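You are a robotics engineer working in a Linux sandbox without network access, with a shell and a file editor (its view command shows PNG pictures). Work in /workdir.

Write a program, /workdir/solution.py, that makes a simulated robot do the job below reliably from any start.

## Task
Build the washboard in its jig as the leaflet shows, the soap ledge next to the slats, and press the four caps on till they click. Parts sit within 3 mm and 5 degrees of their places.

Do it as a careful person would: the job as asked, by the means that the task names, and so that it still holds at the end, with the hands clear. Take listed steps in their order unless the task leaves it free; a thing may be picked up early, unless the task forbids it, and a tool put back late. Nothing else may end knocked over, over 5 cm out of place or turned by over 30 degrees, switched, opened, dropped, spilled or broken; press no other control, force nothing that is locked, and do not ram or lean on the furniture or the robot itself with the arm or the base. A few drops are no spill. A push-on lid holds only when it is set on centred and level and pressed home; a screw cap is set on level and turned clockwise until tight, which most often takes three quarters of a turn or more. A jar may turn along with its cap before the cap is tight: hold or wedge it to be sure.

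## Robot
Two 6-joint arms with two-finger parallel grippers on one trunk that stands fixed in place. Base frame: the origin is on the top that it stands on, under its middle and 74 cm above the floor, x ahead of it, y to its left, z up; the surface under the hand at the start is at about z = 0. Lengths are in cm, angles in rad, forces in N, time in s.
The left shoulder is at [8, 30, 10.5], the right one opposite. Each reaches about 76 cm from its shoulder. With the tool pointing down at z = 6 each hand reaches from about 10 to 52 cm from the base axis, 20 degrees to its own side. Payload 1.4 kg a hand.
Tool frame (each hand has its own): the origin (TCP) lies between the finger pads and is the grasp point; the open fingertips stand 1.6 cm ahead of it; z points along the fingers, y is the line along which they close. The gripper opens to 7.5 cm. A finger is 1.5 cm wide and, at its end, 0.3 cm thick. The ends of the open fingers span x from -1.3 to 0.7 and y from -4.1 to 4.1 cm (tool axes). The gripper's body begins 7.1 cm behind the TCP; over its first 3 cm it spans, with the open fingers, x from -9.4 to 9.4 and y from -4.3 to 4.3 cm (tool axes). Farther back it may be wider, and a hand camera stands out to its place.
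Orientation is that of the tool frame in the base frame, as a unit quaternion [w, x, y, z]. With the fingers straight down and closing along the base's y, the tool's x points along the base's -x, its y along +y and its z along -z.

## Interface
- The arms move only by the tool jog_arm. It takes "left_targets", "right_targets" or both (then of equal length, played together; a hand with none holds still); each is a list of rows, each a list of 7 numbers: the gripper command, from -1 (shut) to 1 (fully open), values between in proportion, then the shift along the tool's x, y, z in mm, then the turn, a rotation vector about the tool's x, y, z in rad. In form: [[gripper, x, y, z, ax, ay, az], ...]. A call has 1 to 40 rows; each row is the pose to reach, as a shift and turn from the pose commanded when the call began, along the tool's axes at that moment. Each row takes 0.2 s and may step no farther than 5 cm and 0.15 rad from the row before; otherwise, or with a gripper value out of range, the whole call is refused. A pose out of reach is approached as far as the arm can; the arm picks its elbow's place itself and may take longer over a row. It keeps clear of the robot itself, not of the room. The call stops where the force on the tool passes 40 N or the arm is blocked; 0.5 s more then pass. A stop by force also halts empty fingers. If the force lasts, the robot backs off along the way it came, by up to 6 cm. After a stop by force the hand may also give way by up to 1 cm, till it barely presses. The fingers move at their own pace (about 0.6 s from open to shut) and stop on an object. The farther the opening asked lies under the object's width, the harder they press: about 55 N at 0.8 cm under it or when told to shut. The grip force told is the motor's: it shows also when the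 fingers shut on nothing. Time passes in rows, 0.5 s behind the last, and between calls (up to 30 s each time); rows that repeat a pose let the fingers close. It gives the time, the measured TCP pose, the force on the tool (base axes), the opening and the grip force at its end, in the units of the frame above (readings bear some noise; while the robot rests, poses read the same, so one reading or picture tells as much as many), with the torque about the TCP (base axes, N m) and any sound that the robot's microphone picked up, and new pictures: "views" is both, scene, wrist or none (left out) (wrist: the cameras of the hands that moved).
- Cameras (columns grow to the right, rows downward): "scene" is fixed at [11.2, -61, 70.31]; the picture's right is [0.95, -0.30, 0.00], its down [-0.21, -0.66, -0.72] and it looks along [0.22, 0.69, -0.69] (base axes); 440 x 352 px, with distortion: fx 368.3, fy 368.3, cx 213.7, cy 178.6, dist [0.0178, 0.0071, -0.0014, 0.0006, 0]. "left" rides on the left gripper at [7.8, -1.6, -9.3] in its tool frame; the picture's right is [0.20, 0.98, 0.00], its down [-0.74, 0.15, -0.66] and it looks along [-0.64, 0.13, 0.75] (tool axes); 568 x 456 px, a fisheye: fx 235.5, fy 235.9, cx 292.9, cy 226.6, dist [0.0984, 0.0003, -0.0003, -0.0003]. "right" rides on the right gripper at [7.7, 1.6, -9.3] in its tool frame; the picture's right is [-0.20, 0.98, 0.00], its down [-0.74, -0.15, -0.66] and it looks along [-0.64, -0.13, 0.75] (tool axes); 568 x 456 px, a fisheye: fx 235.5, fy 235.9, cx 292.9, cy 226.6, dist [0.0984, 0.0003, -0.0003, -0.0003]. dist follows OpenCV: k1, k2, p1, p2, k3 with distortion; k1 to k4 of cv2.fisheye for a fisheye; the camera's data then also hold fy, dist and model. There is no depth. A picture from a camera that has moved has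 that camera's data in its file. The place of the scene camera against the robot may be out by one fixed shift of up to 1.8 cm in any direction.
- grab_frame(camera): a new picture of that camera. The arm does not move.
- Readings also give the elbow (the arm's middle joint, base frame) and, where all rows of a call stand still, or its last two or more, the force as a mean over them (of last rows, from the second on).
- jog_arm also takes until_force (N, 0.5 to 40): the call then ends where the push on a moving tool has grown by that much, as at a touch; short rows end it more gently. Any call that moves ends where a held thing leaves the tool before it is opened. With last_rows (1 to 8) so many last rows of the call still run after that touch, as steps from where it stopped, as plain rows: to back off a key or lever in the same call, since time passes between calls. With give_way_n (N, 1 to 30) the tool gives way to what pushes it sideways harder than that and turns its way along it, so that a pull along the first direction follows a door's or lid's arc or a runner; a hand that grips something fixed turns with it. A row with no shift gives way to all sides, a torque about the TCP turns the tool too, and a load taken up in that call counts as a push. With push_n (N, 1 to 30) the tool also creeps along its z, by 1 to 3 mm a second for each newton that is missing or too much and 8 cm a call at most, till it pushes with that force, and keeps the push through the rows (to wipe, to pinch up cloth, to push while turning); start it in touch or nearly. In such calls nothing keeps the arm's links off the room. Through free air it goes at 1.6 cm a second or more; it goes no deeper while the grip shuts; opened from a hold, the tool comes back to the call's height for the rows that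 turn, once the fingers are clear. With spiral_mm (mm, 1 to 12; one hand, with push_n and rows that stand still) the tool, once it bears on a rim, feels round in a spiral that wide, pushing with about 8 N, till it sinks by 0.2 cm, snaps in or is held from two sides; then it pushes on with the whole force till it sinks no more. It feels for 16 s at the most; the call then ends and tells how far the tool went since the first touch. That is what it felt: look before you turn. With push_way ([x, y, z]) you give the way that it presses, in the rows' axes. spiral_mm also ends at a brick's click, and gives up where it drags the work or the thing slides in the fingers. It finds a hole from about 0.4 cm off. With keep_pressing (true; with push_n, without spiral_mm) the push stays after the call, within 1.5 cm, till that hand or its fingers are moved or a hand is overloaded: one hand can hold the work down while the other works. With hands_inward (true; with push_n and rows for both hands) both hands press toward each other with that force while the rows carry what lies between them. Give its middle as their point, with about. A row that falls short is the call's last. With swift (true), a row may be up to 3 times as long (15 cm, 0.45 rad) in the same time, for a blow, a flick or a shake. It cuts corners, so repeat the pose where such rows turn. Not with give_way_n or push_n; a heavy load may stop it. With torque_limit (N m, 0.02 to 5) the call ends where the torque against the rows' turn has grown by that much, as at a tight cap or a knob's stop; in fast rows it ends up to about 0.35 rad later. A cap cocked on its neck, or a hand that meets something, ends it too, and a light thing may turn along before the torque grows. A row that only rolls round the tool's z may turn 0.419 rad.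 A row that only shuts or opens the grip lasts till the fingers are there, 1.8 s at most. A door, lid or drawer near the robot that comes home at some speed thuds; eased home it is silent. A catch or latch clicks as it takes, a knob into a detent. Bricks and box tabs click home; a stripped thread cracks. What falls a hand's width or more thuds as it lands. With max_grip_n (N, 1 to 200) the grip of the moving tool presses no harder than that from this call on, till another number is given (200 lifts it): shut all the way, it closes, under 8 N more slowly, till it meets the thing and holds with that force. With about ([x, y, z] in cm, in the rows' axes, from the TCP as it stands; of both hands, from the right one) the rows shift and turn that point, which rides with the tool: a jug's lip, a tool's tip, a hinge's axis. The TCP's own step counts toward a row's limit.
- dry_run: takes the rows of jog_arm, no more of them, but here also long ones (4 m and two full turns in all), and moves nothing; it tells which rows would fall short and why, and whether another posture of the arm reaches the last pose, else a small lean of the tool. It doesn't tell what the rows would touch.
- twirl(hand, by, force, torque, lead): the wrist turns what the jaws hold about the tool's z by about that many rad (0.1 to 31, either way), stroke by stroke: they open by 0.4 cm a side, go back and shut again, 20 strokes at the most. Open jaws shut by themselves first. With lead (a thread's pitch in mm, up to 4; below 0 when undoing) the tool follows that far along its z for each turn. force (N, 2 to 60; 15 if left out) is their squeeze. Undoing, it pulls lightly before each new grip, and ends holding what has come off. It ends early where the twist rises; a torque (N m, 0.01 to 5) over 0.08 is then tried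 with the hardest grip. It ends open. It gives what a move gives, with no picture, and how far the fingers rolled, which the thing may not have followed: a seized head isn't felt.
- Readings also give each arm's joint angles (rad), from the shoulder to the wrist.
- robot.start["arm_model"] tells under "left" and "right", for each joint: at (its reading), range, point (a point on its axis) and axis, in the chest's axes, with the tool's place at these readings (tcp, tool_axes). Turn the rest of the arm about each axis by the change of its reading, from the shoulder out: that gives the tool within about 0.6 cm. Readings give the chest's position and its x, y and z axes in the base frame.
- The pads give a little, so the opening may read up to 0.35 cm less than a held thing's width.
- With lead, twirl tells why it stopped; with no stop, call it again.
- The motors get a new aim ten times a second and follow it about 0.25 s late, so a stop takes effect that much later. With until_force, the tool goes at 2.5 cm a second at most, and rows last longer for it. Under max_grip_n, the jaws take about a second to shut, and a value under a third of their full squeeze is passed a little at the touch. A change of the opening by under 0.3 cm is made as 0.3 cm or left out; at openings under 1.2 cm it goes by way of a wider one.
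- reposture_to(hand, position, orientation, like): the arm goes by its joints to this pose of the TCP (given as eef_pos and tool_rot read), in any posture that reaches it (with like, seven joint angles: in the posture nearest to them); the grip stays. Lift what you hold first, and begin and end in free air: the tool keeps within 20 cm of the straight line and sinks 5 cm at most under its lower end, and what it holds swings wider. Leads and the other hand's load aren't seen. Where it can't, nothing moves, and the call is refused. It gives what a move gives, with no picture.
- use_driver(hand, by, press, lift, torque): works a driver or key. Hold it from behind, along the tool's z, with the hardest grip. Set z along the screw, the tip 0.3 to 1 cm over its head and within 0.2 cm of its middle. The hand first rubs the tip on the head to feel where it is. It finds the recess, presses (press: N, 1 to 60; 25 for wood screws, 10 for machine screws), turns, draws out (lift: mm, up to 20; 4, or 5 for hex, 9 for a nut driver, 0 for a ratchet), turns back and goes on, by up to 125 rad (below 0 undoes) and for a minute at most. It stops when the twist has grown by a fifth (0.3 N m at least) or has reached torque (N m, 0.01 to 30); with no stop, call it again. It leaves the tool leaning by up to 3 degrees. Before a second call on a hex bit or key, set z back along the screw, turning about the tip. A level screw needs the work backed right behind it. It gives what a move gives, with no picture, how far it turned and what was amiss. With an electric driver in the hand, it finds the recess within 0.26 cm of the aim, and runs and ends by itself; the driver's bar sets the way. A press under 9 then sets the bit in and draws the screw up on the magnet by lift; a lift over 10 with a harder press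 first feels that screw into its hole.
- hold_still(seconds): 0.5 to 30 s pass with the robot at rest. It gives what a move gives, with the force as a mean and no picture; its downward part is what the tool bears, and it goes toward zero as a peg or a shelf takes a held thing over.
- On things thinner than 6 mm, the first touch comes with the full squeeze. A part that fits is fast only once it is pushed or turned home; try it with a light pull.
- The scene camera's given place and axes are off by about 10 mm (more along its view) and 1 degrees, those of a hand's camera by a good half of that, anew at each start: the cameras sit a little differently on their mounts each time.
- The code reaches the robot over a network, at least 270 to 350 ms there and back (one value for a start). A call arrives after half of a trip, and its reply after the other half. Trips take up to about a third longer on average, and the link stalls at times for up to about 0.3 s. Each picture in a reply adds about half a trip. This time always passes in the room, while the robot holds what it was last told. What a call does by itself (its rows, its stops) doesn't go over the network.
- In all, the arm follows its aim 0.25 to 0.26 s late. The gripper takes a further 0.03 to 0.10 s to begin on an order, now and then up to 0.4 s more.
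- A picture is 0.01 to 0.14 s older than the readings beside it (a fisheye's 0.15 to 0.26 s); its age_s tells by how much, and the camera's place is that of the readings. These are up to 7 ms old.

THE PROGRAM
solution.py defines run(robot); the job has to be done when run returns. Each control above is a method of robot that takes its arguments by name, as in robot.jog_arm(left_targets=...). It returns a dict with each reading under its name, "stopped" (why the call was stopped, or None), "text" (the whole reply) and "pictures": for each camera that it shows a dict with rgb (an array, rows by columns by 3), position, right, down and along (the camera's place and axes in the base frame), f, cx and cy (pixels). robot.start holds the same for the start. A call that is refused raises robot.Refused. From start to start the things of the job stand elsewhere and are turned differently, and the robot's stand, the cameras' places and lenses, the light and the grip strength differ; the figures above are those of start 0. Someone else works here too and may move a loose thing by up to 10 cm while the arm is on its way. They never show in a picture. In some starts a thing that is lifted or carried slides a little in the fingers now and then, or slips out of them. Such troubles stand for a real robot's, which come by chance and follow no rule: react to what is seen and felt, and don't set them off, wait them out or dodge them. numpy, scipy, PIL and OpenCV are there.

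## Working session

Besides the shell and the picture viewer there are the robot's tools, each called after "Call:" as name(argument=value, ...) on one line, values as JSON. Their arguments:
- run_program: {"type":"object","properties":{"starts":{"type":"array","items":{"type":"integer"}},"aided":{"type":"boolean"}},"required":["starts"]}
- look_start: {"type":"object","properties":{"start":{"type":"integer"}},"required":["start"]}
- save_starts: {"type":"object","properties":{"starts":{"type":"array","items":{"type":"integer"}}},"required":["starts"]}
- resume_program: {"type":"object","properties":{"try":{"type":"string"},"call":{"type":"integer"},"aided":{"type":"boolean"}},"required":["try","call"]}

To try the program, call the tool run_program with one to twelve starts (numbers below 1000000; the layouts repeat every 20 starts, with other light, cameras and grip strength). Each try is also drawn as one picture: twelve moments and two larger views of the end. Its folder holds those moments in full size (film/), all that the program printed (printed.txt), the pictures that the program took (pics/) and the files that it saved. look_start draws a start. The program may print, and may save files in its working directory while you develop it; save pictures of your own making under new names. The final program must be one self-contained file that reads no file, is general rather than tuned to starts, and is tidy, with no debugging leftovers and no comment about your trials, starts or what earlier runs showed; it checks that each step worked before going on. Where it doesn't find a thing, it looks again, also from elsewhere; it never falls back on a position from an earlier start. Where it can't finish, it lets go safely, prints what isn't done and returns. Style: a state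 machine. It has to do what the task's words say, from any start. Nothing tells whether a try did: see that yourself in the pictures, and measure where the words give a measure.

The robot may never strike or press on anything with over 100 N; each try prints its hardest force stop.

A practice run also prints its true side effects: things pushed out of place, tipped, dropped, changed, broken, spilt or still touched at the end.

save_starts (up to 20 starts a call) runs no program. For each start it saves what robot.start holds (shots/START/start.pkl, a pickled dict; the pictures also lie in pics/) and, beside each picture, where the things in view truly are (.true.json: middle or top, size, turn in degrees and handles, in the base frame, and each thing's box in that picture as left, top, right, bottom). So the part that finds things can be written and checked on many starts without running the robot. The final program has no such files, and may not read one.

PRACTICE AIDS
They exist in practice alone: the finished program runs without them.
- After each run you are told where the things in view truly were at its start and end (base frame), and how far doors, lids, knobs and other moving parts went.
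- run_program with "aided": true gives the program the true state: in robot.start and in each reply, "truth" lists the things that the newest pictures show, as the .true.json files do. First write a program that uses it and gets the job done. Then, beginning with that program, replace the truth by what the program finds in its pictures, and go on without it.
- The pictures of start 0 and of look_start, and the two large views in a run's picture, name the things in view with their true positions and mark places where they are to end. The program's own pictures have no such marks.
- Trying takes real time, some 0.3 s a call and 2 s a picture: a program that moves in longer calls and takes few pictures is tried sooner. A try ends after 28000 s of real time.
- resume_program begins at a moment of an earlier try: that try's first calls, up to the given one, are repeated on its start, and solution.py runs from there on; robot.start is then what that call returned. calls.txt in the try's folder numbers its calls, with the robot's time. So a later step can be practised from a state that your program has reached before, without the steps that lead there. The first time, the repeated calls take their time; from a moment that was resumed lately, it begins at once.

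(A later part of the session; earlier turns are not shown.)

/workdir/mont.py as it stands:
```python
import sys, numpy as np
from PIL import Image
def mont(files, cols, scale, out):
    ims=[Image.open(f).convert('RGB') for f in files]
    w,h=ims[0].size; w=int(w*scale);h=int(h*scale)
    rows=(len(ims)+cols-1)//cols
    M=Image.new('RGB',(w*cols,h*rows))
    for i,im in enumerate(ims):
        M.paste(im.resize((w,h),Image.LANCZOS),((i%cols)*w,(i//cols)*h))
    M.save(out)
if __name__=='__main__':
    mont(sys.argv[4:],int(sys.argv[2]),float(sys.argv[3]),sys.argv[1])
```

```bash
cd /workdir; python3 - <<'E'
import json,pickle,numpy as np
for i in range(20):
    s=pickle.load(open(f'shots/{i}/start.pkl','rb'))
    t=json.load(open(f'shots/{i}/pics/000_scene.true.json'))['things']
    P=s['pictures']
    sc=P['scene']
    print(i, 'L',s['left_eef_pos'],'R',s['right_eef_pos'],'cam',sc['position'],sc['f'],sc['rgb'].shape, P['left']['rgb'].shape, P['left']['f'], P['left'].get('model'),P['left']['dist'][0], P['right']['f'])
    d={}
    for x in t:
        d.setdefault(x['name'],[]).append((x['centre'][0],x['centre'][1],x['centre'][2],x.get('yaw',999)))
    for k,v in d.items(): print('    ',k,' '.join('(%.1f %.1f %.1f %.0f)'%a for a in v))
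E
```

```text
0 L [39.68, 29.69, 10.48] R [39.83, -29.64, 11.56] cam [ 11.2  -61.    70.31] 368.3 (352, 440, 3) (456, 568, 3) 235.5 fisheye 0.0984 235.5
     notched stile (33.6 33.1 3.3 -87) (38.7 21.7 3.3 -88)
     cover strip (38.1 37.3 2.1 -88) (38.5 26.9 2.1 -88)
     ribbed slat (26.2 -20.0 2.4 -90) (30.6 -20.0 2.4 -90) (35.0 -20.0 2.4 -90) (39.4 -20.0 2.4 -90) (43.8 -20.0 2.4 -90)
     name board (50.1 -20.0 2.4 -90)
     stud cap (27.8 -32.8 1.6 90) (32.8 -32.8 1.6 90) (41.0 -33.9 1.6 92) (44.9 -32.8 1.6 86)
     stile board (38.4 29.5 0.8 -88)
     slat board (38.8 -23.0 0.8 -90)
1 L [39.75, 29.66, 10.92] R [20.4, -51.92, 11.73] cam [  8.62   2.15 101.41] 430.8 (352, 440, 3) (456, 568, 3) 235.5 fisheye 0.0984 235.5
     notched stile (36.2 20.9 3.3 -93) (35.6 10.5 3.3 -93)
     cover strip (36.5 26.0 2.1 -93) (35.9 15.7 2.1 -93)
     ribbed slat (25.5 -28.9 2.4 -93) (29.9 -29.1 2.4 -93) (34.3 -29.4 2.4 -93) (38.7 -29.6 2.4 -93) (43.1 -29.8 2.4 -93)
     name board (49.4 -30.2 2.4 -93)
     stud cap (26.5 -41.8 1.6 87) (31.5 -42.0 1.6 87) (35.5 -41.2 1.6 -38) (44.3 -49.6 0.9 143)
     stile board (36.1 18.3 0.8 -93)
     teal t-shirt (32.2 -69.9 3.5 999)
2 L [39.86, 29.61, 11.62] R [39.69, -29.66, 11.85] cam [ -6.42 -80.61  41.9 ] 421.0 (352, 440, 3) (456, 568, 3) 235.5 fisheye 0.0984 235.5
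     notched stile (27.5 23.7 3.3 86) (36.9 13.1 3.3 -90)
     cover strip (36.9 28.7 2.1 -90) (36.9 18.3 2.1 -90)
     ribbed slat (26.2 -30.0 2.4 -90) (30.6 -30.0 2.4 -90) (35.0 -30.0 2.4 -90) (39.4 -30.0 2.4 -90) (43.8 -30.0 2.4 -90)
     name board (50.1 -30.0 2.4 -90)
     stud cap (27.8 -42.8 1.6 90) (32.8 -42.8 1.6 90) (37.8 -42.8 1.6 90) (42.8 -42.8 1.6 90)
     slat board (38.8 -33.0 0.8 -90)
     stile board (36.9 20.9 0.8 -90)
3 L [39.71, 29.69, 11.25] R [39.44, -29.67, 12.15] cam [-25.58 -61.8  105.52] 478.0 (352, 440, 3) (456, 568, 3) 235.5 fisheye 0.0984 235.5
     notched stile (35.5 28.6 3.3 -88) (35.9 18.2 3.3 -88)
     cover strip (35.4 33.8 2.1 -88) (35.7 23.4 2.1 -88)
     ribbed slat (25.8 -24.8 2.4 -91) (30.2 -24.8 2.4 -91) (34.6 -24.9 2.4 -91) (39.0 -25.0 2.4 -91) (43.4 -25.0 2.4 -91)
     name board (49.7 -25.1 2.4 -91)
     stud cap (28.4 -36.3 1.6 -147) (32.2 -37.7 1.6 89) (37.2 -37.7 1.6 89) (44.4 -38.9 1.6 22)
     slat board (38.4 -28.0 0.8 -91)
     stile board (35.6 26.0 0.8 -88)
4 L [39.51, 29.72, 11.15] R [19.59, -62.65, 11.64] cam [ -1.06  -2.27 102.62] 451.5 (352, 440, 3) (456, 568, 3) 235.5 fisheye 0.0984 235.5
     notched stile (32.9 14.2 3.3 -87) (23.1 1.8 3.2 -89)
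     cover strip (32.6 19.4 2.1 -87) (33.2 9.0 2.1 -87)
     ribbed slat (21.2 -35.0 2.4 -90) (25.6 -35.0 2.4 -90) (30.0 -35.0 2.4 -90) (34.4 -35.0 2.4 -90) (38.8 -35.0 2.4 -90)
     name board (45.1 -35.0 2.4 -90)
     stud cap (22.8 -47.8 1.6 90) (29.2 -46.5 1.6 140) (32.8 -47.8 1.6 90) (39.2 -49.3 1.6 67)
     teal t-shirt (27.2 -74.9 3.5 999)
     stile board (33.0 11.6 0.8 -87)
5 L [39.74, 29.63, 10.61] R [39.76, -29.7, 11.77] cam [-12.47  38.28  74.91] 457.0 (352, 440, 3) (456, 568, 3) 235.5 fisheye 0.0984 235.5
     notched stile (36.3 21.2 3.3 -79) (38.2 11.0 3.3 -79)
     cover strip (35.3 26.3 2.1 -79) (37.2 16.1 2.1 -79)
     ribbed slat (25.8 -29.1 2.4 -92) (30.2 -29.3 2.4 -92) (34.6 -29.4 2.4 -92) (39.0 -29.5 2.4 -92) (43.4 -29.6 2.4 -92)
     name board (49.7 -29.8 2.4 -92)
     stud cap (27.1 -42.0 1.6 88) (32.8 -40.7 1.6 51) (37.1 -42.2 1.6 88) (46.8 -42.6 1.6 -101)
     slat board (38.3 -32.5 0.8 -92)
     stile board (36.7 18.7 0.8 -79)
6 L [39.7, 29.67, 10.96] R [39.79, -29.67, 11.74] cam [-27.64 -62.01  40.88] 406.3 (352, 440, 3) (456, 568, 3) 235.5 fisheye 0.0984 235.5
     notched stile (30.4 26.0 3.3 -86) (31.1 15.7 3.3 -86)
     cover strip (30.0 31.2 2.1 -86) (30.8 20.9 2.1 -86)
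     ribbed slat (21.2 -25.0 2.4 -90) (25.6 -25.0 2.4 -90) (30.0 -25.0 2.4 -90) (34.4 -25.0 2.4 -90) (38.8 -25.0 2.4 -90)
     name board (45.1 -25.0 2.4 -90)
     stud cap (21.1 -36.6 1.6 -89) (27.8 -37.8 1.6 90) (32.8 -37.8 1.6 90) (40.9 -37.2 1.6 -115)
     slat board (33.8 -28.0 0.8 -90)
     stile board (30.6 23.4 0.8 -86)
7 L [39.76, 29.66, 11.08] R [39.65, -29.68, 11.91] cam [  7.68 -84.26  36.04] 478.0 (352, 440, 3) (456, 568, 3) 235.5 fisheye 0.0984 235.5
     notched stile (35.7 21.7 3.3 -91) (35.5 11.3 3.3 -91)
     cover strip (35.8 26.9 2.1 -91) (35.6 16.5 2.1 -91)
     ribbed slat (25.5 -30.8 2.4 -87) (29.9 -30.6 2.4 -87) (34.3 -30.4 2.4 -87) (38.7 -30.2 2.4 -87) (43.1 -30.0 2.4 -87)
     name board (49.4 -29.7 2.4 -87)
     stud cap (27.7 -43.5 1.6 93) (32.7 -43.3 1.6 93) (37.7 -43.1 1.6 93) (42.5 -40.9 1.6 -98)
     slat board (38.2 -33.2 0.8 -87)
     stile board (35.7 19.1 0.8 -91)
8 L [39.63, 29.66, 10.98] R [39.78, -29.66, 11.79] cam [  -0.22 -111.3    53.03] 478.0 (352, 440, 3) (456, 568, 3) 235.5 fisheye 0.0984 235.5
     notched stile (37.8 26.9 3.3 -86) (38.5 16.5 3.3 -86)
     cover strip (37.5 32.1 2.1 -86) (38.2 21.7 2.1 -86)
     ribbed slat (25.6 -25.7 2.4 -90) (30.0 -25.7 2.4 -90) (34.4 -25.6 2.4 -90) (38.8 -25.6 2.4 -90) (43.2 -25.6 2.4 -90)
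     name board (49.5 -25.6 2.4 -90)
     stud cap (27.2 -38.5 1.6 90) (32.2 -38.4 1.6 90) (37.2 -38.4 1.6 90) (42.2 -38.4 1.6 90)
     slat board (38.2 -28.6 0.8 -90)
     stile board (38.0 24.3 0.8 -86)
9 L [39.7, 29.64, 10.95] R [39.71, -29.68, 11.83] cam [ -7.5  -71.8  105.88] 478.0 (352, 440, 3) (456, 568, 3) 235.5 fisheye 0.0984 235.5
     notched stile (30.6 29.9 3.3 -88) (30.9 19.5 3.3 -88)
     cover strip (30.5 35.1 2.1 -88) (30.8 24.7 2.1 -88)
     ribbed slat (21.2 -20.0 2.4 -90) (25.6 -20.0 2.4 -90) (30.0 -20.0 2.4 -90) (34.4 -20.0 2.4 -90) (38.8 -20.0 2.4 -90)
     name board (45.1 -20.0 2.4 -90)
     stud cap (23.7 -31.6 1.6 -14) (27.8 -32.8 1.6 90) (32.8 -32.8 1.6 90) (37.8 -34.8 1.6 147)
     stile board (30.7 27.3 0.8 -88)
     slat board (33.8 -23.0 0.8 -90)
10 L [39.71, 29.7, 10.93] R [39.77, -29.66, 11.69] cam [-38.06 -95.17  42.75] 478.0 (352, 440, 3) (456, 568, 3) 235.5 fisheye 0.0984 235.5
     notched stile (38.8 25.1 3.3 -90) (25.6 13.3 2.9 91)
     cover strip (38.8 30.3 2.1 -90) (38.8 19.9 2.1 -90)
     ribbed slat (26.2 -25.0 2.4 -90) (30.6 -25.0 2.4 -90) (35.0 -25.0 2.4 -90) (39.4 -25.0 2.4 -90) (43.8 -25.0 2.4 -90)
     name board (50.1 -25.0 2.4 -90)
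     stud cap (27.8 -37.8 1.6 90) (34.2 -37.3 1.6 19) (37.8 -37.8 1.6 90) (42.8 -37.8 1.6 90)
     slat board (38.8 -28.0 0.8 -90)
     stile board (38.8 22.5 0.8 -90)
11 L [39.72, 29.62, 10.95] R [39.74, -29.64, 11.78] cam [ 4.49  7.03 96.24] 461.5 (352, 440, 3) (456, 568, 3) 235.5 fisheye 0.0984 235.5
     notched stile (37.7 34.3 3.3 -89) (38.0 23.9 3.3 -89)
     cover strip (37.6 39.5 2.1 -89) (37.9 29.1 2.1 -89)
     ribbed slat (25.6 -14.5 2.4 -92) (30.0 -14.6 2.4 -92) (34.4 -14.8 2.4 -92) (38.8 -14.9 2.4 -92) (43.2 -15.0 2.4 -92)
     name board (49.5 -15.2 2.4 -92)
     stud cap (26.9 -27.4 1.6 88) (31.9 -27.5 1.6 88) (36.9 -27.6 1.6 88) (46.1 -26.3 1.6 -102)
     stile board (37.8 31.7 0.8 -89)
     slat board (38.1 -17.9 0.8 -92)
12 L [39.7, 29.67, 11.02] R [39.74, -29.71, 11.87] cam [-19.68 -98.68  58.29] 478.0 (352, 440, 3) (456, 568, 3) 235.5 fisheye 0.0984 235.5
     notched stile (29.2 31.3 3.3 -87) (38.0 20.7 3.3 -86)
     cover strip (37.0 36.2 2.1 -86) (37.7 25.8 2.1 -86)
     ribbed slat (26.2 -20.0 2.4 -90) (30.6 -20.0 2.4 -90) (35.0 -20.0 2.4 -90) (39.4 -20.0 2.4 -90) (43.8 -20.0 2.4 -90)
     name board (50.1 -20.0 2.4 -90)
     stud cap (27.8 -32.8 1.6 90) (32.8 -32.8 1.6 90) (37.8 -32.8 1.6 90) (42.8 -32.8 1.6 90)
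     stile board (37.5 28.4 0.8 -86)
     slat board (38.8 -23.0 0.8 -90)
13 L [39.61, 29.65, 10.96] R [39.83, -29.63, 11.72] cam [  6.32 -54.42  76.88] 353.4 (352, 440, 3) (456, 568, 3) 235.5 fisheye 0.0984 235.5
     notched stile (37.9 27.7 3.3 -95) (37.0 17.3 3.3 -95)
     cover strip (38.3 32.9 2.1 -95) (37.5 22.5 2.1 -95)
     ribbed slat (26.2 -25.0 2.4 -90) (30.6 -25.0 2.4 -90) (35.0 -25.0 2.4 -90) (39.4 -25.0 2.4 -90) (43.8 -25.0 2.4 -90)
     name board (50.1 -25.0 2.4 -90)
     stud cap (27.8 -37.8 1.6 90) (32.8 -37.8 1.6 90) (38.8 -36.5 1.6 -22) (42.5 -35.8 1.6 -173)
     slat board (38.8 -28.0 0.8 -90)
     stile board (37.7 25.1 0.8 -95)
14 L [39.77, 29.63, 11.02] R [39.76, -29.66, 11.85] cam [ -25.66 -106.18   52.61] 478.0 (352, 440, 3) (456, 568, 3) 235.5 fisheye 0.0984 235.5
     notched stile (37.7 23.7 3.3 -91) (37.4 13.3 3.3 -91)
     cover strip (37.9 28.9 2.1 -91) (37.6 18.5 2.1 -91)
     ribbed slat (26.2 -30.0 2.4 -90) (30.6 -30.0 2.4 -90) (35.0 -30.0 2.4 -90) (39.4 -30.0 2.4 -90) (43.8 -30.0 2.4 -90)
     name board (50.1 -30.0 2.4 -90)
     stud cap (26.8 -42.1 1.6 -126) (32.8 -42.8 1.6 90) (37.8 -42.8 1.6 90) (47.3 -42.3 1.6 16)
     slat board (38.8 -33.0 0.8 -90)
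     stile board (37.7 21.1 0.8 -91)
15 L [39.6, 29.68, 10.89] R [39.86, -29.69, 11.6] cam [10.42  3.19 99.53] 471.8 (352, 440, 3) (456, 568, 3) 235.5 fisheye 0.0984 235.5
     notched stile (36.3 31.3 3.3 -78) (33.2 20.4 3.3 -77)
     cover strip (35.2 36.4 2.1 -78) (37.3 26.2 2.1 -78)
     ribbed slat (26.2 -20.0 2.4 -90) (30.6 -20.0 2.4 -90) (35.0 -20.0 2.4 -90) (39.4 -20.0 2.4 -90) (43.8 -20.0 2.4 -90)
     name board (50.1 -20.0 2.4 -90)
     stud cap (27.8 -32.8 1.6 90) (33.9 -32.2 1.6 58) (39.2 -31.8 1.6 -32) (42.8 -32.8 1.6 90)
     stile board (36.8 28.7 0.8 -78)
     slat board (38.8 -23.0 0.8 -90)
16 L [39.66, 29.65, 11.04] R [39.76, -29.67, 11.88] cam [-12.13 -70.74 106.18] 478.0 (352, 440, 3) (456, 568, 3) 235.5 fisheye 0.0984 235.5
     notched stile (31.9 27.2 3.3 -92) (28.7 16.7 3.3 85)
     cover strip (32.1 32.4 2.1 -92) (31.7 22.0 2.1 -92)
     ribbed slat (21.2 -25.0 2.4 -90) (25.6 -25.0 2.4 -90) (30.0 -25.0 2.4 -90) (34.4 -25.0 2.4 -90) (38.8 -25.0 2.4 -90)
     name board (45.1 -25.0 2.4 -90)
     stud cap (22.8 -37.8 1.6 90) (27.8 -37.8 1.6 90) (32.8 -37.8 1.6 90) (36.5 -37.6 1.6 -18)
     slat board (33.8 -28.0 0.8 -90)
     stile board (31.8 24.6 0.8 -92)
17 L [39.77, 29.68, 10.11] R [39.79, -29.92, 11.76] cam [  9.12 -56.21  78.6 ] 374.7 (352, 440, 3) (456, 568, 3) 235.5 fisheye 0.0984 235.5
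     notched stile (37.7 31.9 3.3 -99) (36.2 21.6 3.3 -99)
     cover strip (38.5 37.0 2.1 -99) (36.9 26.7 2.1 -99)
     ribbed slat (26.2 -20.0 2.4 -90) (30.6 -20.0 2.4 -90) (35.0 -20.0 2.4 -90) (39.4 -20.0 2.4 -90) (43.8 -20.0 2.4 -90)
     name board (50.1 -20.0 2.4 -90)
     stud cap (27.8 -32.8 1.6 90) (32.8 -32.8 1.6 90) (38.8 -31.8 1.6 -148) (43.4 -37.7 0.8 -93)
     stile board (37.3 29.3 0.8 -99)
     slat board (38.8 -23.0 0.8 -90)
18 L [39.31, 29.64, 11.14] R [39.74, -29.68, 11.9] cam [ -26.75 -102.88  124.93] 478.0 (352, 440, 3) (456, 568, 3) 235.5 fisheye 0.0984 235.5
     notched stile (27.3 32.5 3.3 -88) (27.6 22.2 3.3 -88)
     cover strip (27.1 37.7 2.1 -88) (27.4 27.4 2.1 -88)
     ribbed slat (16.2 -20.0 2.4 -90) (20.6 -20.0 2.4 -90) (25.0 -20.0 2.4 -90) (29.4 -20.0 2.4 -90) (33.8 -20.0 2.4 -90)
     name board (40.1 -20.0 2.4 -90)
     stud cap (17.8 -32.8 1.6 90) (22.8 -32.8 1.6 90) (27.8 -32.8 1.6 90) (31.9 -32.0 1.6 -95)
     stile board (27.4 29.9 0.8 -88)
     slat board (28.8 -23.0 0.8 -90)
19 L [39.59, 29.68, 11.0] R [39.75, -29.64, 11.85] cam [-11.99 -46.33  78.98] 411.8 (352, 440, 3) (456, 568, 3) 235.5 fisheye 0.0984 235.5
     notched stile (36.1 28.1 3.3 -83) (37.4 17.7 3.3 -83)
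     cover strip (35.5 33.2 2.1 -83) (36.8 22.9 2.1 -83)
     ribbed slat (26.2 -25.0 2.4 -90) (30.6 -25.0 2.4 -90) (35.0 -25.0 2.4 -90) (39.4 -25.0 2.4 -90) (43.8 -25.0 2.4 -90)
     name board (50.1 -25.0 2.4 -90)
     stud cap (27.8 -37.8 1.6 90) (32.8 -37.8 1.6 90) (37.8 -37.8 1.6 90) (47.2 -40.8 0.9 -10)
     slat board (38.8 -28.0 0.8 -90)
     stile board (36.4 25.5 0.8 -83)
```

```bash
cd /workdir; cat > solution.py <<'E'
import numpy as np, pickle
from scipy.spatial.transform import Rotation as Rot

def rot(q): return Rot.from_quat([q[1],q[2],q[3],q[0]]).as_matrix()
DOWN=np.diag([-1.,1.,-1.])
def tool(yaw=0,pitch=0):
    return Rot.from_euler('z',yaw,degrees=True).as_matrix()@Rot.from_euler('y',-pitch,degrees=True).as_matrix()@DOWN

def run(robot):
    st={'r':robot.start}
    log=[]
    def go(hand,p,R,g=1,views='wrist'):
        r=st['r']
        p0=np.array(r[hand+'_eef_pos']);R0=rot(r[hand+'_tool_rot'])
        d=R0.T@(np.array(p)-p0)*10; w=Rot.from_matrix(R0.T@R).as_rotvec()
        n=int(max(1,np.ceil(np.linalg.norm(d)/30),np.ceil(np.linalg.norm(w)/0.12)))
        rows=[[g,*(d*(i+1)/n),*(w*(i+1)/n)] for i in range(n)]
        rows+= [rows[-1]]
        rows=[[float(v) for v in x] for x in rows]
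        r=robot.jog_arm(**{hand+'_targets':rows},views=views)
        st['r']=r
        print('GO',hand,p); print(r['text'])
        print([k for k in r])
        log.append(r)
        return r
    go('right',[36,-45,22],tool(0,0))
    go('left',[36,10,22],tool(0,0))
    go('left',[42,-5,25],tool(0,20))
    go('left',[48,-2,22],tool(0,20))
    go('left',[48,-12,22],tool(0,20))
    go('left',[36,-5,14],tool(0,-20))
    go('left',[46,-5,9],tool(0,0))
    go('left',[30,-5,9],tool(0,0))
    go('left',[36,15,12],tool(0,-20))
    go('left',[30,15,9],tool(0,0))
    go('left',[46,15,9],tool(0,0))
    go('left',[36,35,20],tool(0,0))
    go('right',[36,-30,14],tool(0,-20))
    go('right',[48,-30,9],tool(0,0))
    go('right',[36,-30,12],tool(80,0))
    go('right',[36,-42,7],tool(80,0),views='both')
    pickle.dump(log,open('log.pkl','wb'))
E
```

```text
(no output)
```

Call:
run_program(starts=[1], aided=true)

```text
start 1: the program ran to its end; ended at 32 s after 16 calls; force stops 0; side effects: none; picture: runs/003_start1/film.png
truly, at the start (base frame, cm): notched stile middle [36.2, 20.9, 3.3], turned -93.0 degrees; cover strip middle [36.5, 26.0, 2.1], turned -93.0 degrees; notched stile middle [35.6, 10.5, 3.3], turned -93.0 degrees; cover strip middle [35.9, 15.7, 2.1], turned -93.0 degrees; ribbed slat middle [25.5, -28.9, 2.4], turned -93.0 degrees; ribbed slat middle [29.9, -29.1, 2.4], turned -93.0 degrees; ribbed slat middle [34.3, -29.4, 2.4], turned -93.0 degrees; ribbed slat middle [38.7, -29.6, 2.4], turned -93.0 degrees; ribbed slat middle [43.1, -29.8, 2.4], turned -93.0 degrees; name board middle [49.4, -30.2, 2.4], turned -93.0 degrees; stud cap middle [26.5, -41.8, 1.6], turned 87.0 degrees; stud cap middle [31.5, -42.0, 1.6], turned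 87.0 degrees; stud cap middle [35.5, -41.2, 1.6], turned -38.0 degrees; stud cap middle [44.3, -49.6, 0.9], turned 143.0 degrees; stile board middle [36.1, 18.3, 0.8], turned -93.0 degrees; teal t-shirt middle [32.2, -69.9, 3.5], its own corners (two of the hem, then the upper outer ends) [[34.7, -75.9, 0.1], [29.9, -70.8, 0.1], [33.3, -59.3, 0.1], [36.1, -67.5, 0.1]], the middle of its top edge [34.3, -68.3, 7.7], 17% lying open
truly, at the end (base frame, cm): notched stile middle [36.2, 20.9, 3.3], turned -93.0 degrees; cover strip middle [36.5, 26.0, 2.1], turned -93.0 degrees; notched stile middle [35.6, 10.5, 3.3], turned -93.0 degrees; cover strip middle [35.9, 15.7, 2.1], turned -93.0 degrees; ribbed slat middle [25.5, -28.9, 2.4], turned -93.0 degrees; ribbed slat middle [29.9, -29.1, 2.4], turned -93.0 degrees; ribbed slat middle [34.3, -29.4, 2.4], turned -93.0 degrees; ribbed slat middle [38.7, -29.6, 2.4], turned -93.0 degrees; ribbed slat middle [43.1, -29.8, 2.4], turned -93.0 degrees; name board middle [49.4, -30.2, 2.4], turned -93.0 degrees; stud cap middle [26.5, -41.8, 1.6], turned 87.0 degrees; stud cap middle [31.5, -42.0, 1.6], turned 87.0 degrees; stud cap middle [35.5, -41.2, 1.6], turned -38.0 degrees; stud cap middle [44.3, -49.6, 0.9], turned 143.0 degrees; slat board middle [38.0, -32.6, 0.8], turned -93.0 degrees; stile board middle [36.1, 18.3, 0.8], turned -93.0 degrees
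 'chest axes', 'truth', 'pictures']
GO right [36, -30, 12]
t: 28.9
left_eef_pos: [42.17, 23.08, 13.66]
left_tool_rot: [0.003, 0.0, 1.0, 0.001]
left_contact_force: [2.7, -0.7, 0.6]
left_wrist_torque: [-0.01, -0.02, 0.04]
left_width: 7.49
left_gripper_force: 0.1
left_joint angles: [0.169, 0.574, 0.0, 1.035, 1.527, 1.573, 0.169]
left_elbow: [22.1, 27.22, 32.69]
right_eef_pos: [34.79, -30.0, 13.1]
right_tool_rot: [-0.023, -0.64, 0.767, 0.023]
right_contact_force: [-4.6, -0.3, -3.0]
right_wrist_torque: [-0.07, -0.07, -0.06]
right_width: 7.49
right_gripper_force: 0.0
right_joint angles: [0.138, 0.161, 0.0, 1.632, 1.414, 1.557, -1.253]
right_elbow: [12.1, -29.12, 36.6]
right joints allow a turn about the tool's z of: [3.491, -0.698]
chest position: [0.0, -0.01, 10.52]
chest axes: [[1.0, 0.0, 0.0], [0.0, 1.0, 0.0], [0.0, 0.0, 1.0]]
['stopped', 'text', 't', 'left_eef_pos', 'left_tool_rot', 'left_contact_force', 'left_wrist_torque', 'left_width', 'left_gripper_force', 'left_joint angles', 'left_elbow', 'right_eef_pos', 'right_tool_rot', 'right_contact_force', 'right_wrist_torque', 'right_width', 'right_gripper_force', 'right_joint angles', 'right_elbow', "right joints allow a turn about the tool's z of", 'chest position', 'chest axes', 'truth', 'pictures']
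GO right [36, -42, 7]
t: 31.1
left_eef_pos: [42.16, 23.06, 13.66]
left_tool_rot: [0.003, 0.001, 1.0, 0.001]
left_contact_force: [2.0, -0.2, 0.9]
left_wrist_torque: [-0.02, -0.05, 0.0]
left_width: 7.49
left_gripper_force: 0.2
left_joint angles: [0.171, 0.574, 0.0, 1.035, 1.527, 1.573, 0.169]
left_elbow: [22.1, 27.22, 32.69]
right_eef_pos: [36.02, -41.79, 7.39]
right_tool_rot: [0.001, -0.645, 0.764, -0.002]
right_contact_force: [-2.4, 1.4, -0.7]
right_wrist_torque: [-0.01, -0.03, -0.03]
right_width: 7.49
right_gripper_force: 0.2
right_joint angles: [-0.237, 0.185, 0.0, 1.827, 1.126, 1.573, -1.639]
right_elbow: [12.69, -31.59, 36.5]
right joints allow a turn about the tool's z of: [3.84, -0.349]
chest position: [0.0, -0.01, 10.52]
chest axes: [[1.0, 0.0, 0.0], [0.0, 1.0, 0.0], [0.0, 0.0, 1.0]]
['stopped', 'text', 't', 'left_eef_pos', 'left_tool_rot', 'left_contact_force', 'left_wrist_torque', 'left_width', 'left_gripper_force', 'left_joint angles', 'left_elbow', 'right_eef_pos', 'right_tool_rot', 'right_contact_force', 'right_wrist_torque', 'right_width', 'right_gripper_force', 'right_joint angles', 'right_elbow', "right joints allow a turn about the tool's z of", 'chest position', 'chest axes', 'truth', 'pictures']
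```

```bash
cd /workdir; ls runs/003_start1 runs/003_start1/pics | head -70; cat runs/003_start1/calls.txt | cut -c1-200; grep -E "GO|_eef_pos|stopp" runs/003_start1/printed.txt | grep -v "\['" | head -60
```

```text
runs/003_start1:
calls.txt
film
film.png
log.pkl
pics
printed.txt
solution.py

runs/003_start1/pics:
000_left.json
000_left.png
000_right.json
000_right.png
000_scene.json
000_scene.png
001_right.json
001_right.png
002_left.json
002_left.png
003_left.json
003_left.png
004_left.json
004_left.png
006_left.json
006_left.png
007_left.json
007_left.png
008_left.json
008_left.png
009_left.json
009_left.png
011_left.json
011_left.png
012_left.json
012_left.png
013_left.json
013_left.png
015_left.json
015_left.png
016_right.json
016_right.png
017_right.json
017_right.png
019_right.json
019_right.png
020_right.json
020_right.png
020_scene.json
020_scene.png
1 1.5 s jog_arm
2 3.3 s jog_arm
3 4.8 s jog_arm
4 6.0 s jog_arm
5 7.2 s jog_arm
6 8.5 s jog_arm
7 9.9 s jog_arm
8 12.7 s jog_arm
9 14.8 s jog_arm
10 16.8 s jog_arm
11 19.2 s jog_arm
12 21.0 s jog_arm
13 22.2 s jog_arm
14 25.3 s jog_arm
15 28.9 s jog_arm
16 31.1 s jog_arm
GO right [36, -45, 22]
left_eef_pos: [39.76, 29.64, 10.92]
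right_eef_pos: [29.0, -48.15, 17.24]
GO left [36, 10, 22]
left_eef_pos: [38.08, 21.63, 15.25]
right_eef_pos: [29.05, -48.16, 17.25]
GO left [42, -5, 25]
left_eef_pos: [38.47, 19.01, 16.29]
right_eef_pos: [29.05, -48.16, 17.26]
GO left [48, -2, 22]
left_eef_pos: [39.09, 17.28, 16.53]
right_eef_pos: [29.06, -48.16, 17.26]
GO left [48, -12, 22]
left_eef_pos: [39.65, 15.53, 16.65]
right_eef_pos: [29.06, -48.16, 17.26]
GO left [36, -5, 14]
left_eef_pos: [39.33, 14.78, 16.44]
right_eef_pos: [29.06, -48.16, 17.26]
GO left [46, -5, 9]
left_eef_pos: [40.07, 12.39, 15.22]
right_eef_pos: [29.06, -48.16, 17.26]
GO left [30, -5, 9]
left_eef_pos: [30.1, -4.99, 9.09]
right_eef_pos: [29.07, -48.16, 17.26]
GO left [36, 15, 12]
left_eef_pos: [32.88, 4.99, 9.89]
right_eef_pos: [29.07, -48.15, 17.26]
GO left [30, 15, 9]
left_eef_pos: [29.76, 14.84, 9.08]
right_eef_pos: [29.08, -48.15, 17.26]
GO left [46, 15, 9]
left_eef_pos: [46.5, 14.92, 9.03]
right_eef_pos: [29.08, -48.15, 17.26]
GO left [36, 35, 20]
left_eef_pos: [42.17, 23.06, 13.66]
right_eef_pos: [29.08, -48.15, 17.26]
GO right [36, -30, 14]
left_eef_pos: [42.17, 23.06, 13.66]
right_eef_pos: [29.7, -46.39, 16.8]
GO right [48, -30, 9]
left_eef_pos: [42.17, 23.07, 13.66]
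right_eef_pos: [49.37, -30.15, 8.41]
GO right [36, -30, 12]
left_eef_pos: [42.17, 23.08, 13.66]
right_eef_pos: [34.79, -30.0, 13.1]
GO right [36, -42, 7]
left_eef_pos: [42.16, 23.06, 13.66]
right_eef_pos: [36.02, -41.79, 7.39]
```

```bash
cd /workdir; python3 - <<'E'
import pickle
L=pickle.load(open('runs/003_start1/log.pkl','rb'))
for r in L: print(r['stopped'], '|', [l for l in r['text'].split('\n') if not l.startswith(('left_','right_','chest','t:'))])
print(L[7]['truth'].keys() if isinstance(L[7]['truth'],dict) else L[7]['truth'])
E
```

```text
None | ['right hand out of reach, approached as far as the arm can: row 4 (row 4: joint 4 at its end (1 is at the shoulder); short by 0.6 cm and 0.0 rad)', "right joints allow a turn about the tool's z of: [2.793, -1.396]"]
None | ['left hand out of reach, approached as far as the arm can: row 4 (row 4: joint 4 at its end (1 is at the shoulder); short by 2.1 cm and 0.0 rad)', "left joints allow a turn about the tool's z of: [2.269, -1.92]"]
None | ['left hand out of reach, approached as far as the arm can: row 2 (row 2: joint 4 at its end (1 is at the shoulder); short by 3.0 cm and 0.035 rad)', "left joints allow a turn about the tool's z of: [2.443, -1.745]"]
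None | ['left hand out of reach, approached as far as the arm can: row 1 (row 1: joint 4 at its end (1 is at the shoulder); short by 1.1 cm and 0.0 rad)', "left joints allow a turn about the tool's z of: [2.443, -1.745]"]
None | ['left hand out of reach, approached as far as the arm can: row 1 (row 1: joint 4 at its end (1 is at the shoulder); short by 1.0 cm and 0.0 rad)', "left joints allow a turn about the tool's z of: [2.443, -1.745]"]
None | ['left hand out of reach, approached as far as the arm can: row 1 (row 1: joint 4 at its end (1 is at the shoulder); short by 1.8 cm and 0.035 rad)', "left joints allow a turn about the tool's z of: [2.443, -1.571]"]
None | ['left hand out of reach, approached as far as the arm can: row 2 (row 2: joint 4 at its end (1 is at the shoulder); short by 2.8 cm and 0.017 rad)', "left joints allow a turn about the tool's z of: [2.618, -1.571]"]
None | ["left joints allow a turn about the tool's z of: [0.524, -1.047]"]
None | ['left hand out of reach, approached as far as the arm can: row 5 (row 5: joint 4 at its end (1 is at the shoulder); short by 2.6 cm and 0.052 rad)', "left joints allow a turn about the tool's z of: [0.175, -1.396]"]
None | ["left joints allow a turn about the tool's z of: [2.618, -1.571]"]
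None | ["left joints allow a turn about the tool's z of: [0.0, -1.745]"]
None | ['left hand out of reach, approached as far as the arm can: row 4 (row 4: joint 4 at its end (1 is at the shoulder); short by 1.0 cm and 0.0 rad)', "left joints allow a turn about the tool's z of: [2.269, -1.92]"]
None | ['right hand out of reach, approached as far as the arm can: row 1 (row 1: joint 4 at its end (1 is at the shoulder); short by 0.9 cm and 0.017 rad)', "right joints allow a turn about the tool's z of: [2.793, -1.571]"]
None | ["right joints allow a turn about the tool's z of: [2.094, -2.094]"]
None | ["right joints allow a turn about the tool's z of: [3.491, -0.698]"]
None | ["right joints allow a turn about the tool's z of: [3.84, -0.349]"]
[{'name': 'notched stile', 'centre': [36.2, 20.9, 3.3], 'size': [2.4, 28.0, 3.3], 'yaw': -93.0, 'tilt': 0, 'foot_top_z': [1.6, 4.9]}, {'name': 'cover strip', 'centre': [36.5, 26.0, 2.1], 'size': [2.4, 25.6, 0.9], 'yaw': -93.0, 'tilt': 0, 'foot_top_z': [1.6, 2.5]}, {'name': 'notched stile', 'centre': [35.6, 10.5, 3.3], 'size': [2.4, 28.0, 3.3], 'yaw': -93.0, 'tilt': 0, 'foot_top_z': [1.6, 4.9]}, {'name': 'cover strip', 'centre': [35.9, 15.7, 2.1], 'size': [2.4, 25.6, 0.9], 'yaw': -93.0, 'tilt': 0, 'foot_top_z': [1.6, 2.5]}, {'name': 'ribbed slat', 'centre': [25.5, -28.9, 2.4], 'size': [17.0, 2.6, 2.6], 'yaw': -93.0, 'tilt': 0, 'foot_top_z': [1.1, 3.7]}, {'name': 'ribbed slat', 'centre': [29.9, -29.1, 2.4], 'size': [17.0, 2.6, 2.6], 'yaw': -93.0, 'tilt': 0, 'foot_top_z': [1.1, 3.7]}, {'name': 'ribbed slat', 'centre': [34.3, -29.4, 2.4], 'size': [17.0, 2.6, 2.6], 'yaw': -93.0, 'tilt': 0, 'foot_top_z': [1.1, 3.7]}, {'name': 'ribbed slat', 'centre': [38.7, -29.6, 2.4], 'size': [17.0, 2.6, 2.6], 'yaw': -93.0, 'tilt': 0, 'foot_top_z': [1.1, 3.7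]}, {'name': 'ribbed slat', 'centre': [43.1, -29.8, 2.4], 'size': [17.0, 2.6, 2.6], 'yaw': -93.0, 'tilt': 0, 'foot_top_z': [1.1, 3.7]}, {'name': 'name board', 'centre': [49.4, -30.2, 2.4], 'size': [17.0, 5.4, 2.6], 'yaw': -93.0, 'tilt': 0, 'foot_top_z': [1.1, 3.7]}, {'name': 'stud cap', 'centre': [26.5, -41.8, 1.6], 'size': [1.8, 1.8, 1.5], 'yaw': 87.0, 'tilt': 0, 'foot_top_z': [0.8, 2.3]}, {'name': 'stud cap', 'centre': [31.5, -42.0, 1.6], 'size': [1.8, 1.8, 1.5], 'yaw': 87.0, 'tilt': 0, 'foot_top_z': [0.8, 2.3]}, {'name': 'stud cap', 'centre': [35.5, -41.2, 1.6], 'size': [1.8, 1.8, 1.5], 'yaw': -38.0, 'tilt': 0, 'foot_top_z': [0.8, 2.3]}, {'name': 'stud cap', 'centre': [44.3, -49.6, 0.9], 'size': [1.8, 1.8, 1.5], 'yaw': 143.0, 'tilt': 88, 'foot_top_z': [-0.4, 2.1]}, {'name': 'washboard jig', 'centre': [38.5, -7.0, 1.3], 'size': [21.0, 30.5, 2.6], 'yaw': -90.0, 'tilt': 0, 'foot_top_z': [0.0, 2.6]}, {'name': 'slat board', 'centre': [38.0, -32.6, 0.8], 'size': [24.0, 30.0, 1.6], 'yaw': -93.0, 'tilt': 0, 'foot_top_z': [0.0, 1.6]}]
```

```bash
cd /workdir; python3 - <<'E'
import json,pickle,numpy as np
for i in range(20):
    seen=set()
    for c in ('scene','left','right'):
      for x in json.load(open(f'shots/{i}/pics/000_{c}.true.json'))['things']:
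        k=(x['name'],tuple(x['centre']))
        if k in seen: continue
        seen.add(k)
        if x.get('tilt',0)!=0 or 'jig' in x['name'] or x['name'] not in ('notched stile','cover strip','ribbed slat','name board','stud cap','stile board','slat board'): print(i,{a:b for a,b in x.items() if a in('name','centre','tilt','yaw','size')})
E
python3 mont.py v/a.png 3 1 runs/003_start1/pics/0{09,11,12,13,17,19}_*t.png
```

```text
1 {'name': 'stud cap', 'centre': [44.3, -49.6, 0.9], 'size': [1.8, 1.8, 1.5], 'yaw': 143.0, 'tilt': 88}
1 {'name': 'teal t-shirt', 'centre': [32.2, -69.9, 3.5]}
4 {'name': 'notched stile', 'centre': [23.1, 1.8, 3.2], 'size': [2.4, 28.0, 3.3], 'yaw': -89.0, 'tilt': 6}
4 {'name': 'teal t-shirt', 'centre': [27.2, -74.9, 3.5]}
10 {'name': 'notched stile', 'centre': [25.6, 13.3, 2.9], 'size': [2.4, 28.0, 3.3], 'yaw': 91.0, 'tilt': 5}
17 {'name': 'stud cap', 'centre': [43.4, -37.7, 0.8], 'size': [1.8, 1.8, 1.5], 'yaw': -93.0, 'tilt': 180}
19 {'name': 'stud cap', 'centre': [47.2, -40.8, 0.9], 'size': [1.8, 1.8, 1.5], 'yaw': -10.0, 'tilt': 86}
```

View /workdir/v/a.png

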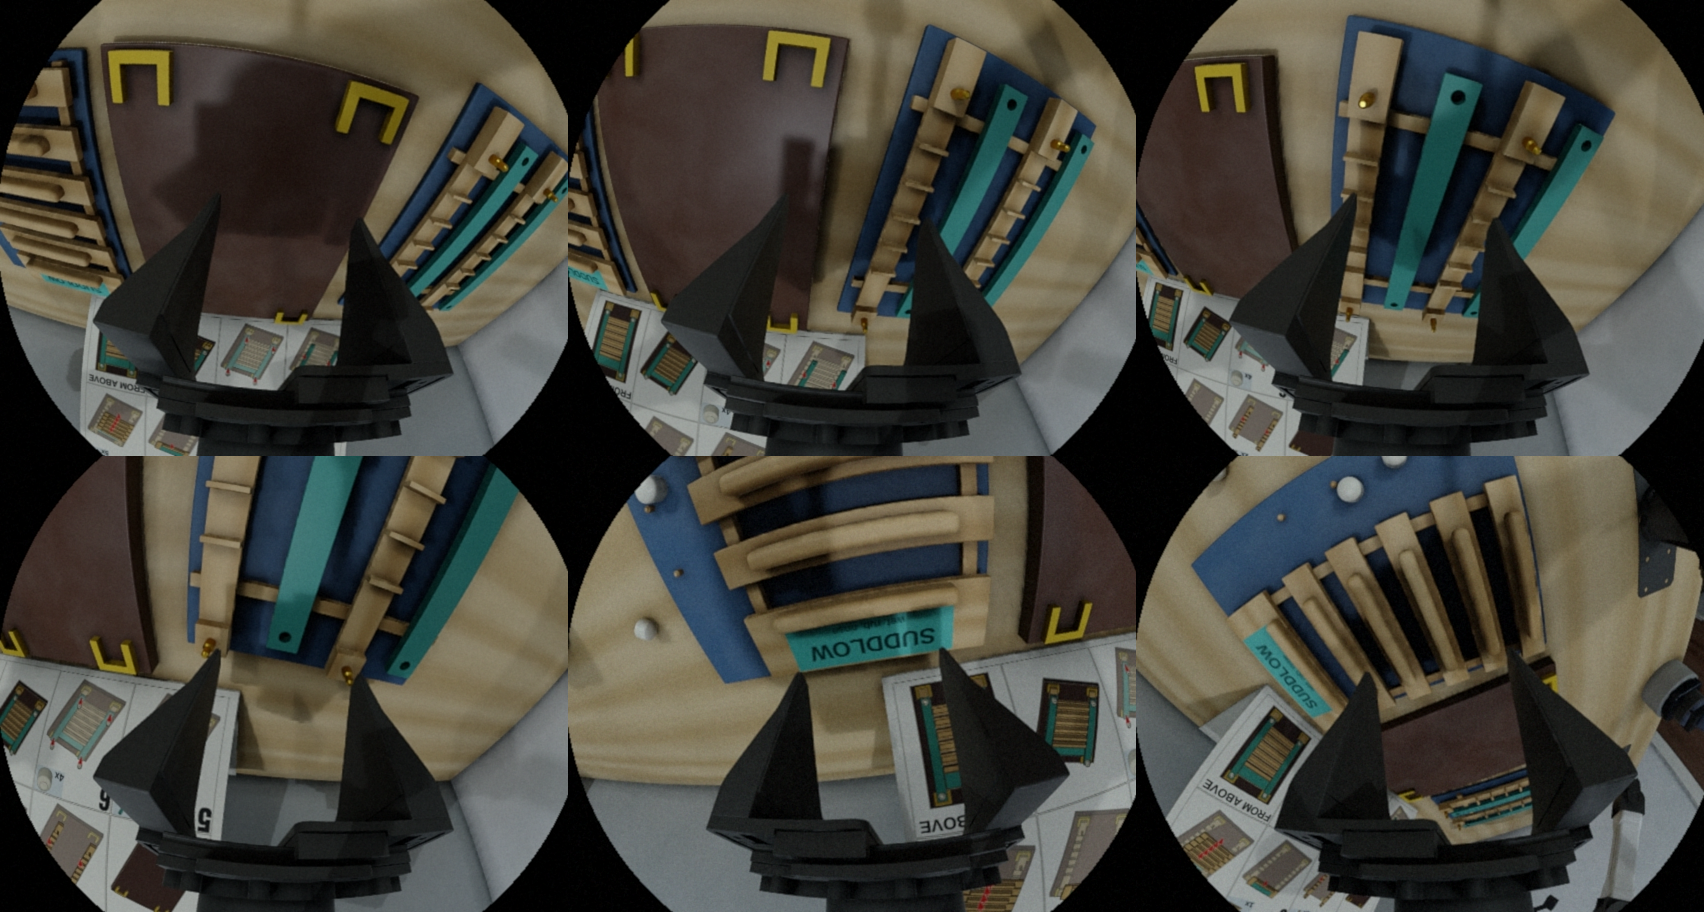

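Call:
save_starts(starts=[20,21,22,23,24,25,26,27,28,29,30,31,32,33,34,35,36,37,38,39])

```text
shots/20: start.pkl, pics/000_scene.true.json, pics/000_right.true.json, pics/000_left.true.json
shots/21: start.pkl, pics/000_scene.true.json, pics/000_right.true.json, pics/000_left.true.json
shots/22: start.pkl, pics/000_scene.true.json, pics/000_right.true.json, pics/000_left.true.json
shots/23: start.pkl, pics/000_scene.true.json, pics/000_right.true.json, pics/000_left.true.json
shots/24: start.pkl, pics/000_scene.true.json, pics/000_right.true.json, pics/000_left.true.json
shots/25: start.pkl, pics/000_scene.true.json, pics/000_right.true.json, pics/000_left.true.json
shots/26: start.pkl, pics/000_scene.true.json, pics/000_right.true.json, pics/000_left.true.json
shots/27: start.pkl, pics/000_scene.true.json, pics/000_right.true.json, pics/000_left.true.json
shots/28: start.pkl, pics/000_scene.true.json, pics/000_right.true.json, pics/000_left.true.json
shots/29: start.pkl, pics/000_scene.true.json, pics/000_right.true.json, pics/000_left.true.json
shots/30: start.pkl, pics/000_scene.true.json, pics/000_right.true.json, pics/000_left.true.json
shots/31: start.pkl, pics/000_scene.true.json, pics/000_right.true.json, pics/000_left.true.json
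shots/32: start.pkl, pics/000_scene.true.json, pics/000_right.true.json, pics/000_left.true.json
shots/33: start.pkl, pics/000_scene.true.json, pics/000_right.true.json, pics/000_left.true.json
shots/34: start.pkl, pics/000_scene.true.json, pics/000_right.true.json, pics/000_left.true.json
shots/35: start.pkl, pics/000_scene.true.json, pics/000_right.true.json, pics/000_left.true.json
shots/36: start.pkl, pics/000_scene.true.json, pics/000_right.true.json, pics/000_left.true.json
shots/37: start.pkl, pics/000_scene.true.json, pics/000_right.true.json, pics/000_left.true.json
shots/38: start.pkl, pics/000_scene.true.json, pics/000_right.true.json, pics/000_left.true.json
shots/39: start.pkl, pics/000_scene.true.json, pics/000_right.true.json, pics/000_left.true.json
```

```bash
cd /workdir; python3 - <<'E'
import json,pickle,numpy as np
def things(i):
    d={}
    for c in ('scene','left','right'):
      for x in json.load(open(f'shots/{i}/pics/000_{c}.true.json'))['things']:
        d[(x['name'],tuple(x['centre']))]=x
    return d
for i in range(20):
    a=things(i);b=things(i+20)
    s=pickle.load(open(f'shots/{i+20}/start.pkl','rb'))
    print(i,'diff',[ (k,b[k].get('tilt')) for k in b if k not in a], s['pictures']['scene']['position'], s['left_eef_pos'], s['right_eef_pos'], s['pictures']['left']['f'], s['pictures']['left']['cx'],s['pictures']['right']['cx'])
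E
```

```text
0 diff [] [-15.82 -98.57 132.32] [39.75, 29.7, 10.5] [39.88, -29.66, 11.59] 235.5 292.9 292.9
1 diff [] [ 4.08 30.97 89.73] [39.72, 29.68, 10.85] [20.39, -51.91, 11.71] 235.5 292.9 292.9
2 diff [] [ 3.48 15.43 96.74] [39.85, 29.62, 11.6] [39.74, -29.64, 11.85] 235.5 292.9 292.9
3 diff [] [-13.97 -60.18 113.22] [39.7, 29.68, 11.27] [39.43, -29.68, 12.16] 235.5 292.9 292.9
4 diff [] [  6.37  -6.09 105.3 ] [39.5, 29.74, 11.15] [19.57, -62.64, 11.65] 235.5 292.9 292.9
5 diff [] [ -14.92 -110.77   55.3 ] [39.71, 29.65, 10.62] [39.74, -29.7, 11.79] 235.5 292.9 292.9
6 diff [] [ -8.73 -98.4   79.22] [39.68, 29.67, 10.92] [39.74, -29.66, 11.7] 235.5 292.9 292.9
7 diff [] [ -8.68 -77.02  35.84] [39.76, 29.67, 11.06] [39.67, -29.69, 11.91] 235.5 292.9 292.9
8 diff [] [ -2.91 -76.29  36.48] [39.64, 29.63, 10.98] [39.76, -29.65, 11.76] 235.5 292.9 292.9
9 diff [] [ -17.68 -106.3    43.35] [39.71, 29.63, 11.0] [39.66, -29.67, 11.85] 235.5 292.9 292.9
10 diff [] [  -7.01 -111.68   45.04] [39.7, 29.68, 10.9] [39.75, -29.65, 11.68] 235.5 292.9 292.9
11 diff [] [ 4.29 -6.58 95.19] [39.76, 29.63, 10.96] [39.74, -29.64, 11.78] 235.5 292.9 292.9
12 diff [] [-37.92 -97.14 123.01] [39.71, 29.68, 11.05] [39.71, -29.71, 11.88] 235.5 292.9 292.9
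13 diff [] [ -0.8  -53.69  73.8 ] [39.62, 29.65, 10.98] [39.81, -29.66, 11.76] 235.5 292.9 292.9
14 diff [] [ -2.12 -81.02  41.64] [39.75, 29.62, 11.02] [39.75, -29.66, 11.86] 235.5 292.9 292.9
15 diff [] [ 11.91 -57.49  72.66] [39.6, 29.7, 10.87] [39.86, -29.67, 11.6] 235.5 292.9 292.9
16 diff [] [ -6.6  -75.24  38.55] [39.66, 29.65, 11.09] [39.72, -29.71, 11.91] 235.5 292.9 292.9
17 diff [] [-34.25 -97.33  42.68] [39.78, 29.65, 10.11] [39.75, -29.9, 11.78] 235.5 292.9 292.9
18 diff [] [  -7.27 -108.95   40.46] [39.32, 29.65, 11.14] [39.78, -29.71, 11.87] 235.5 292.9 292.9
19 diff [] [  -5.58 -114.81   47.48] [39.59, 29.67, 10.99] [39.79, -29.66, 11.78] 235.5 292.9 292.9
```

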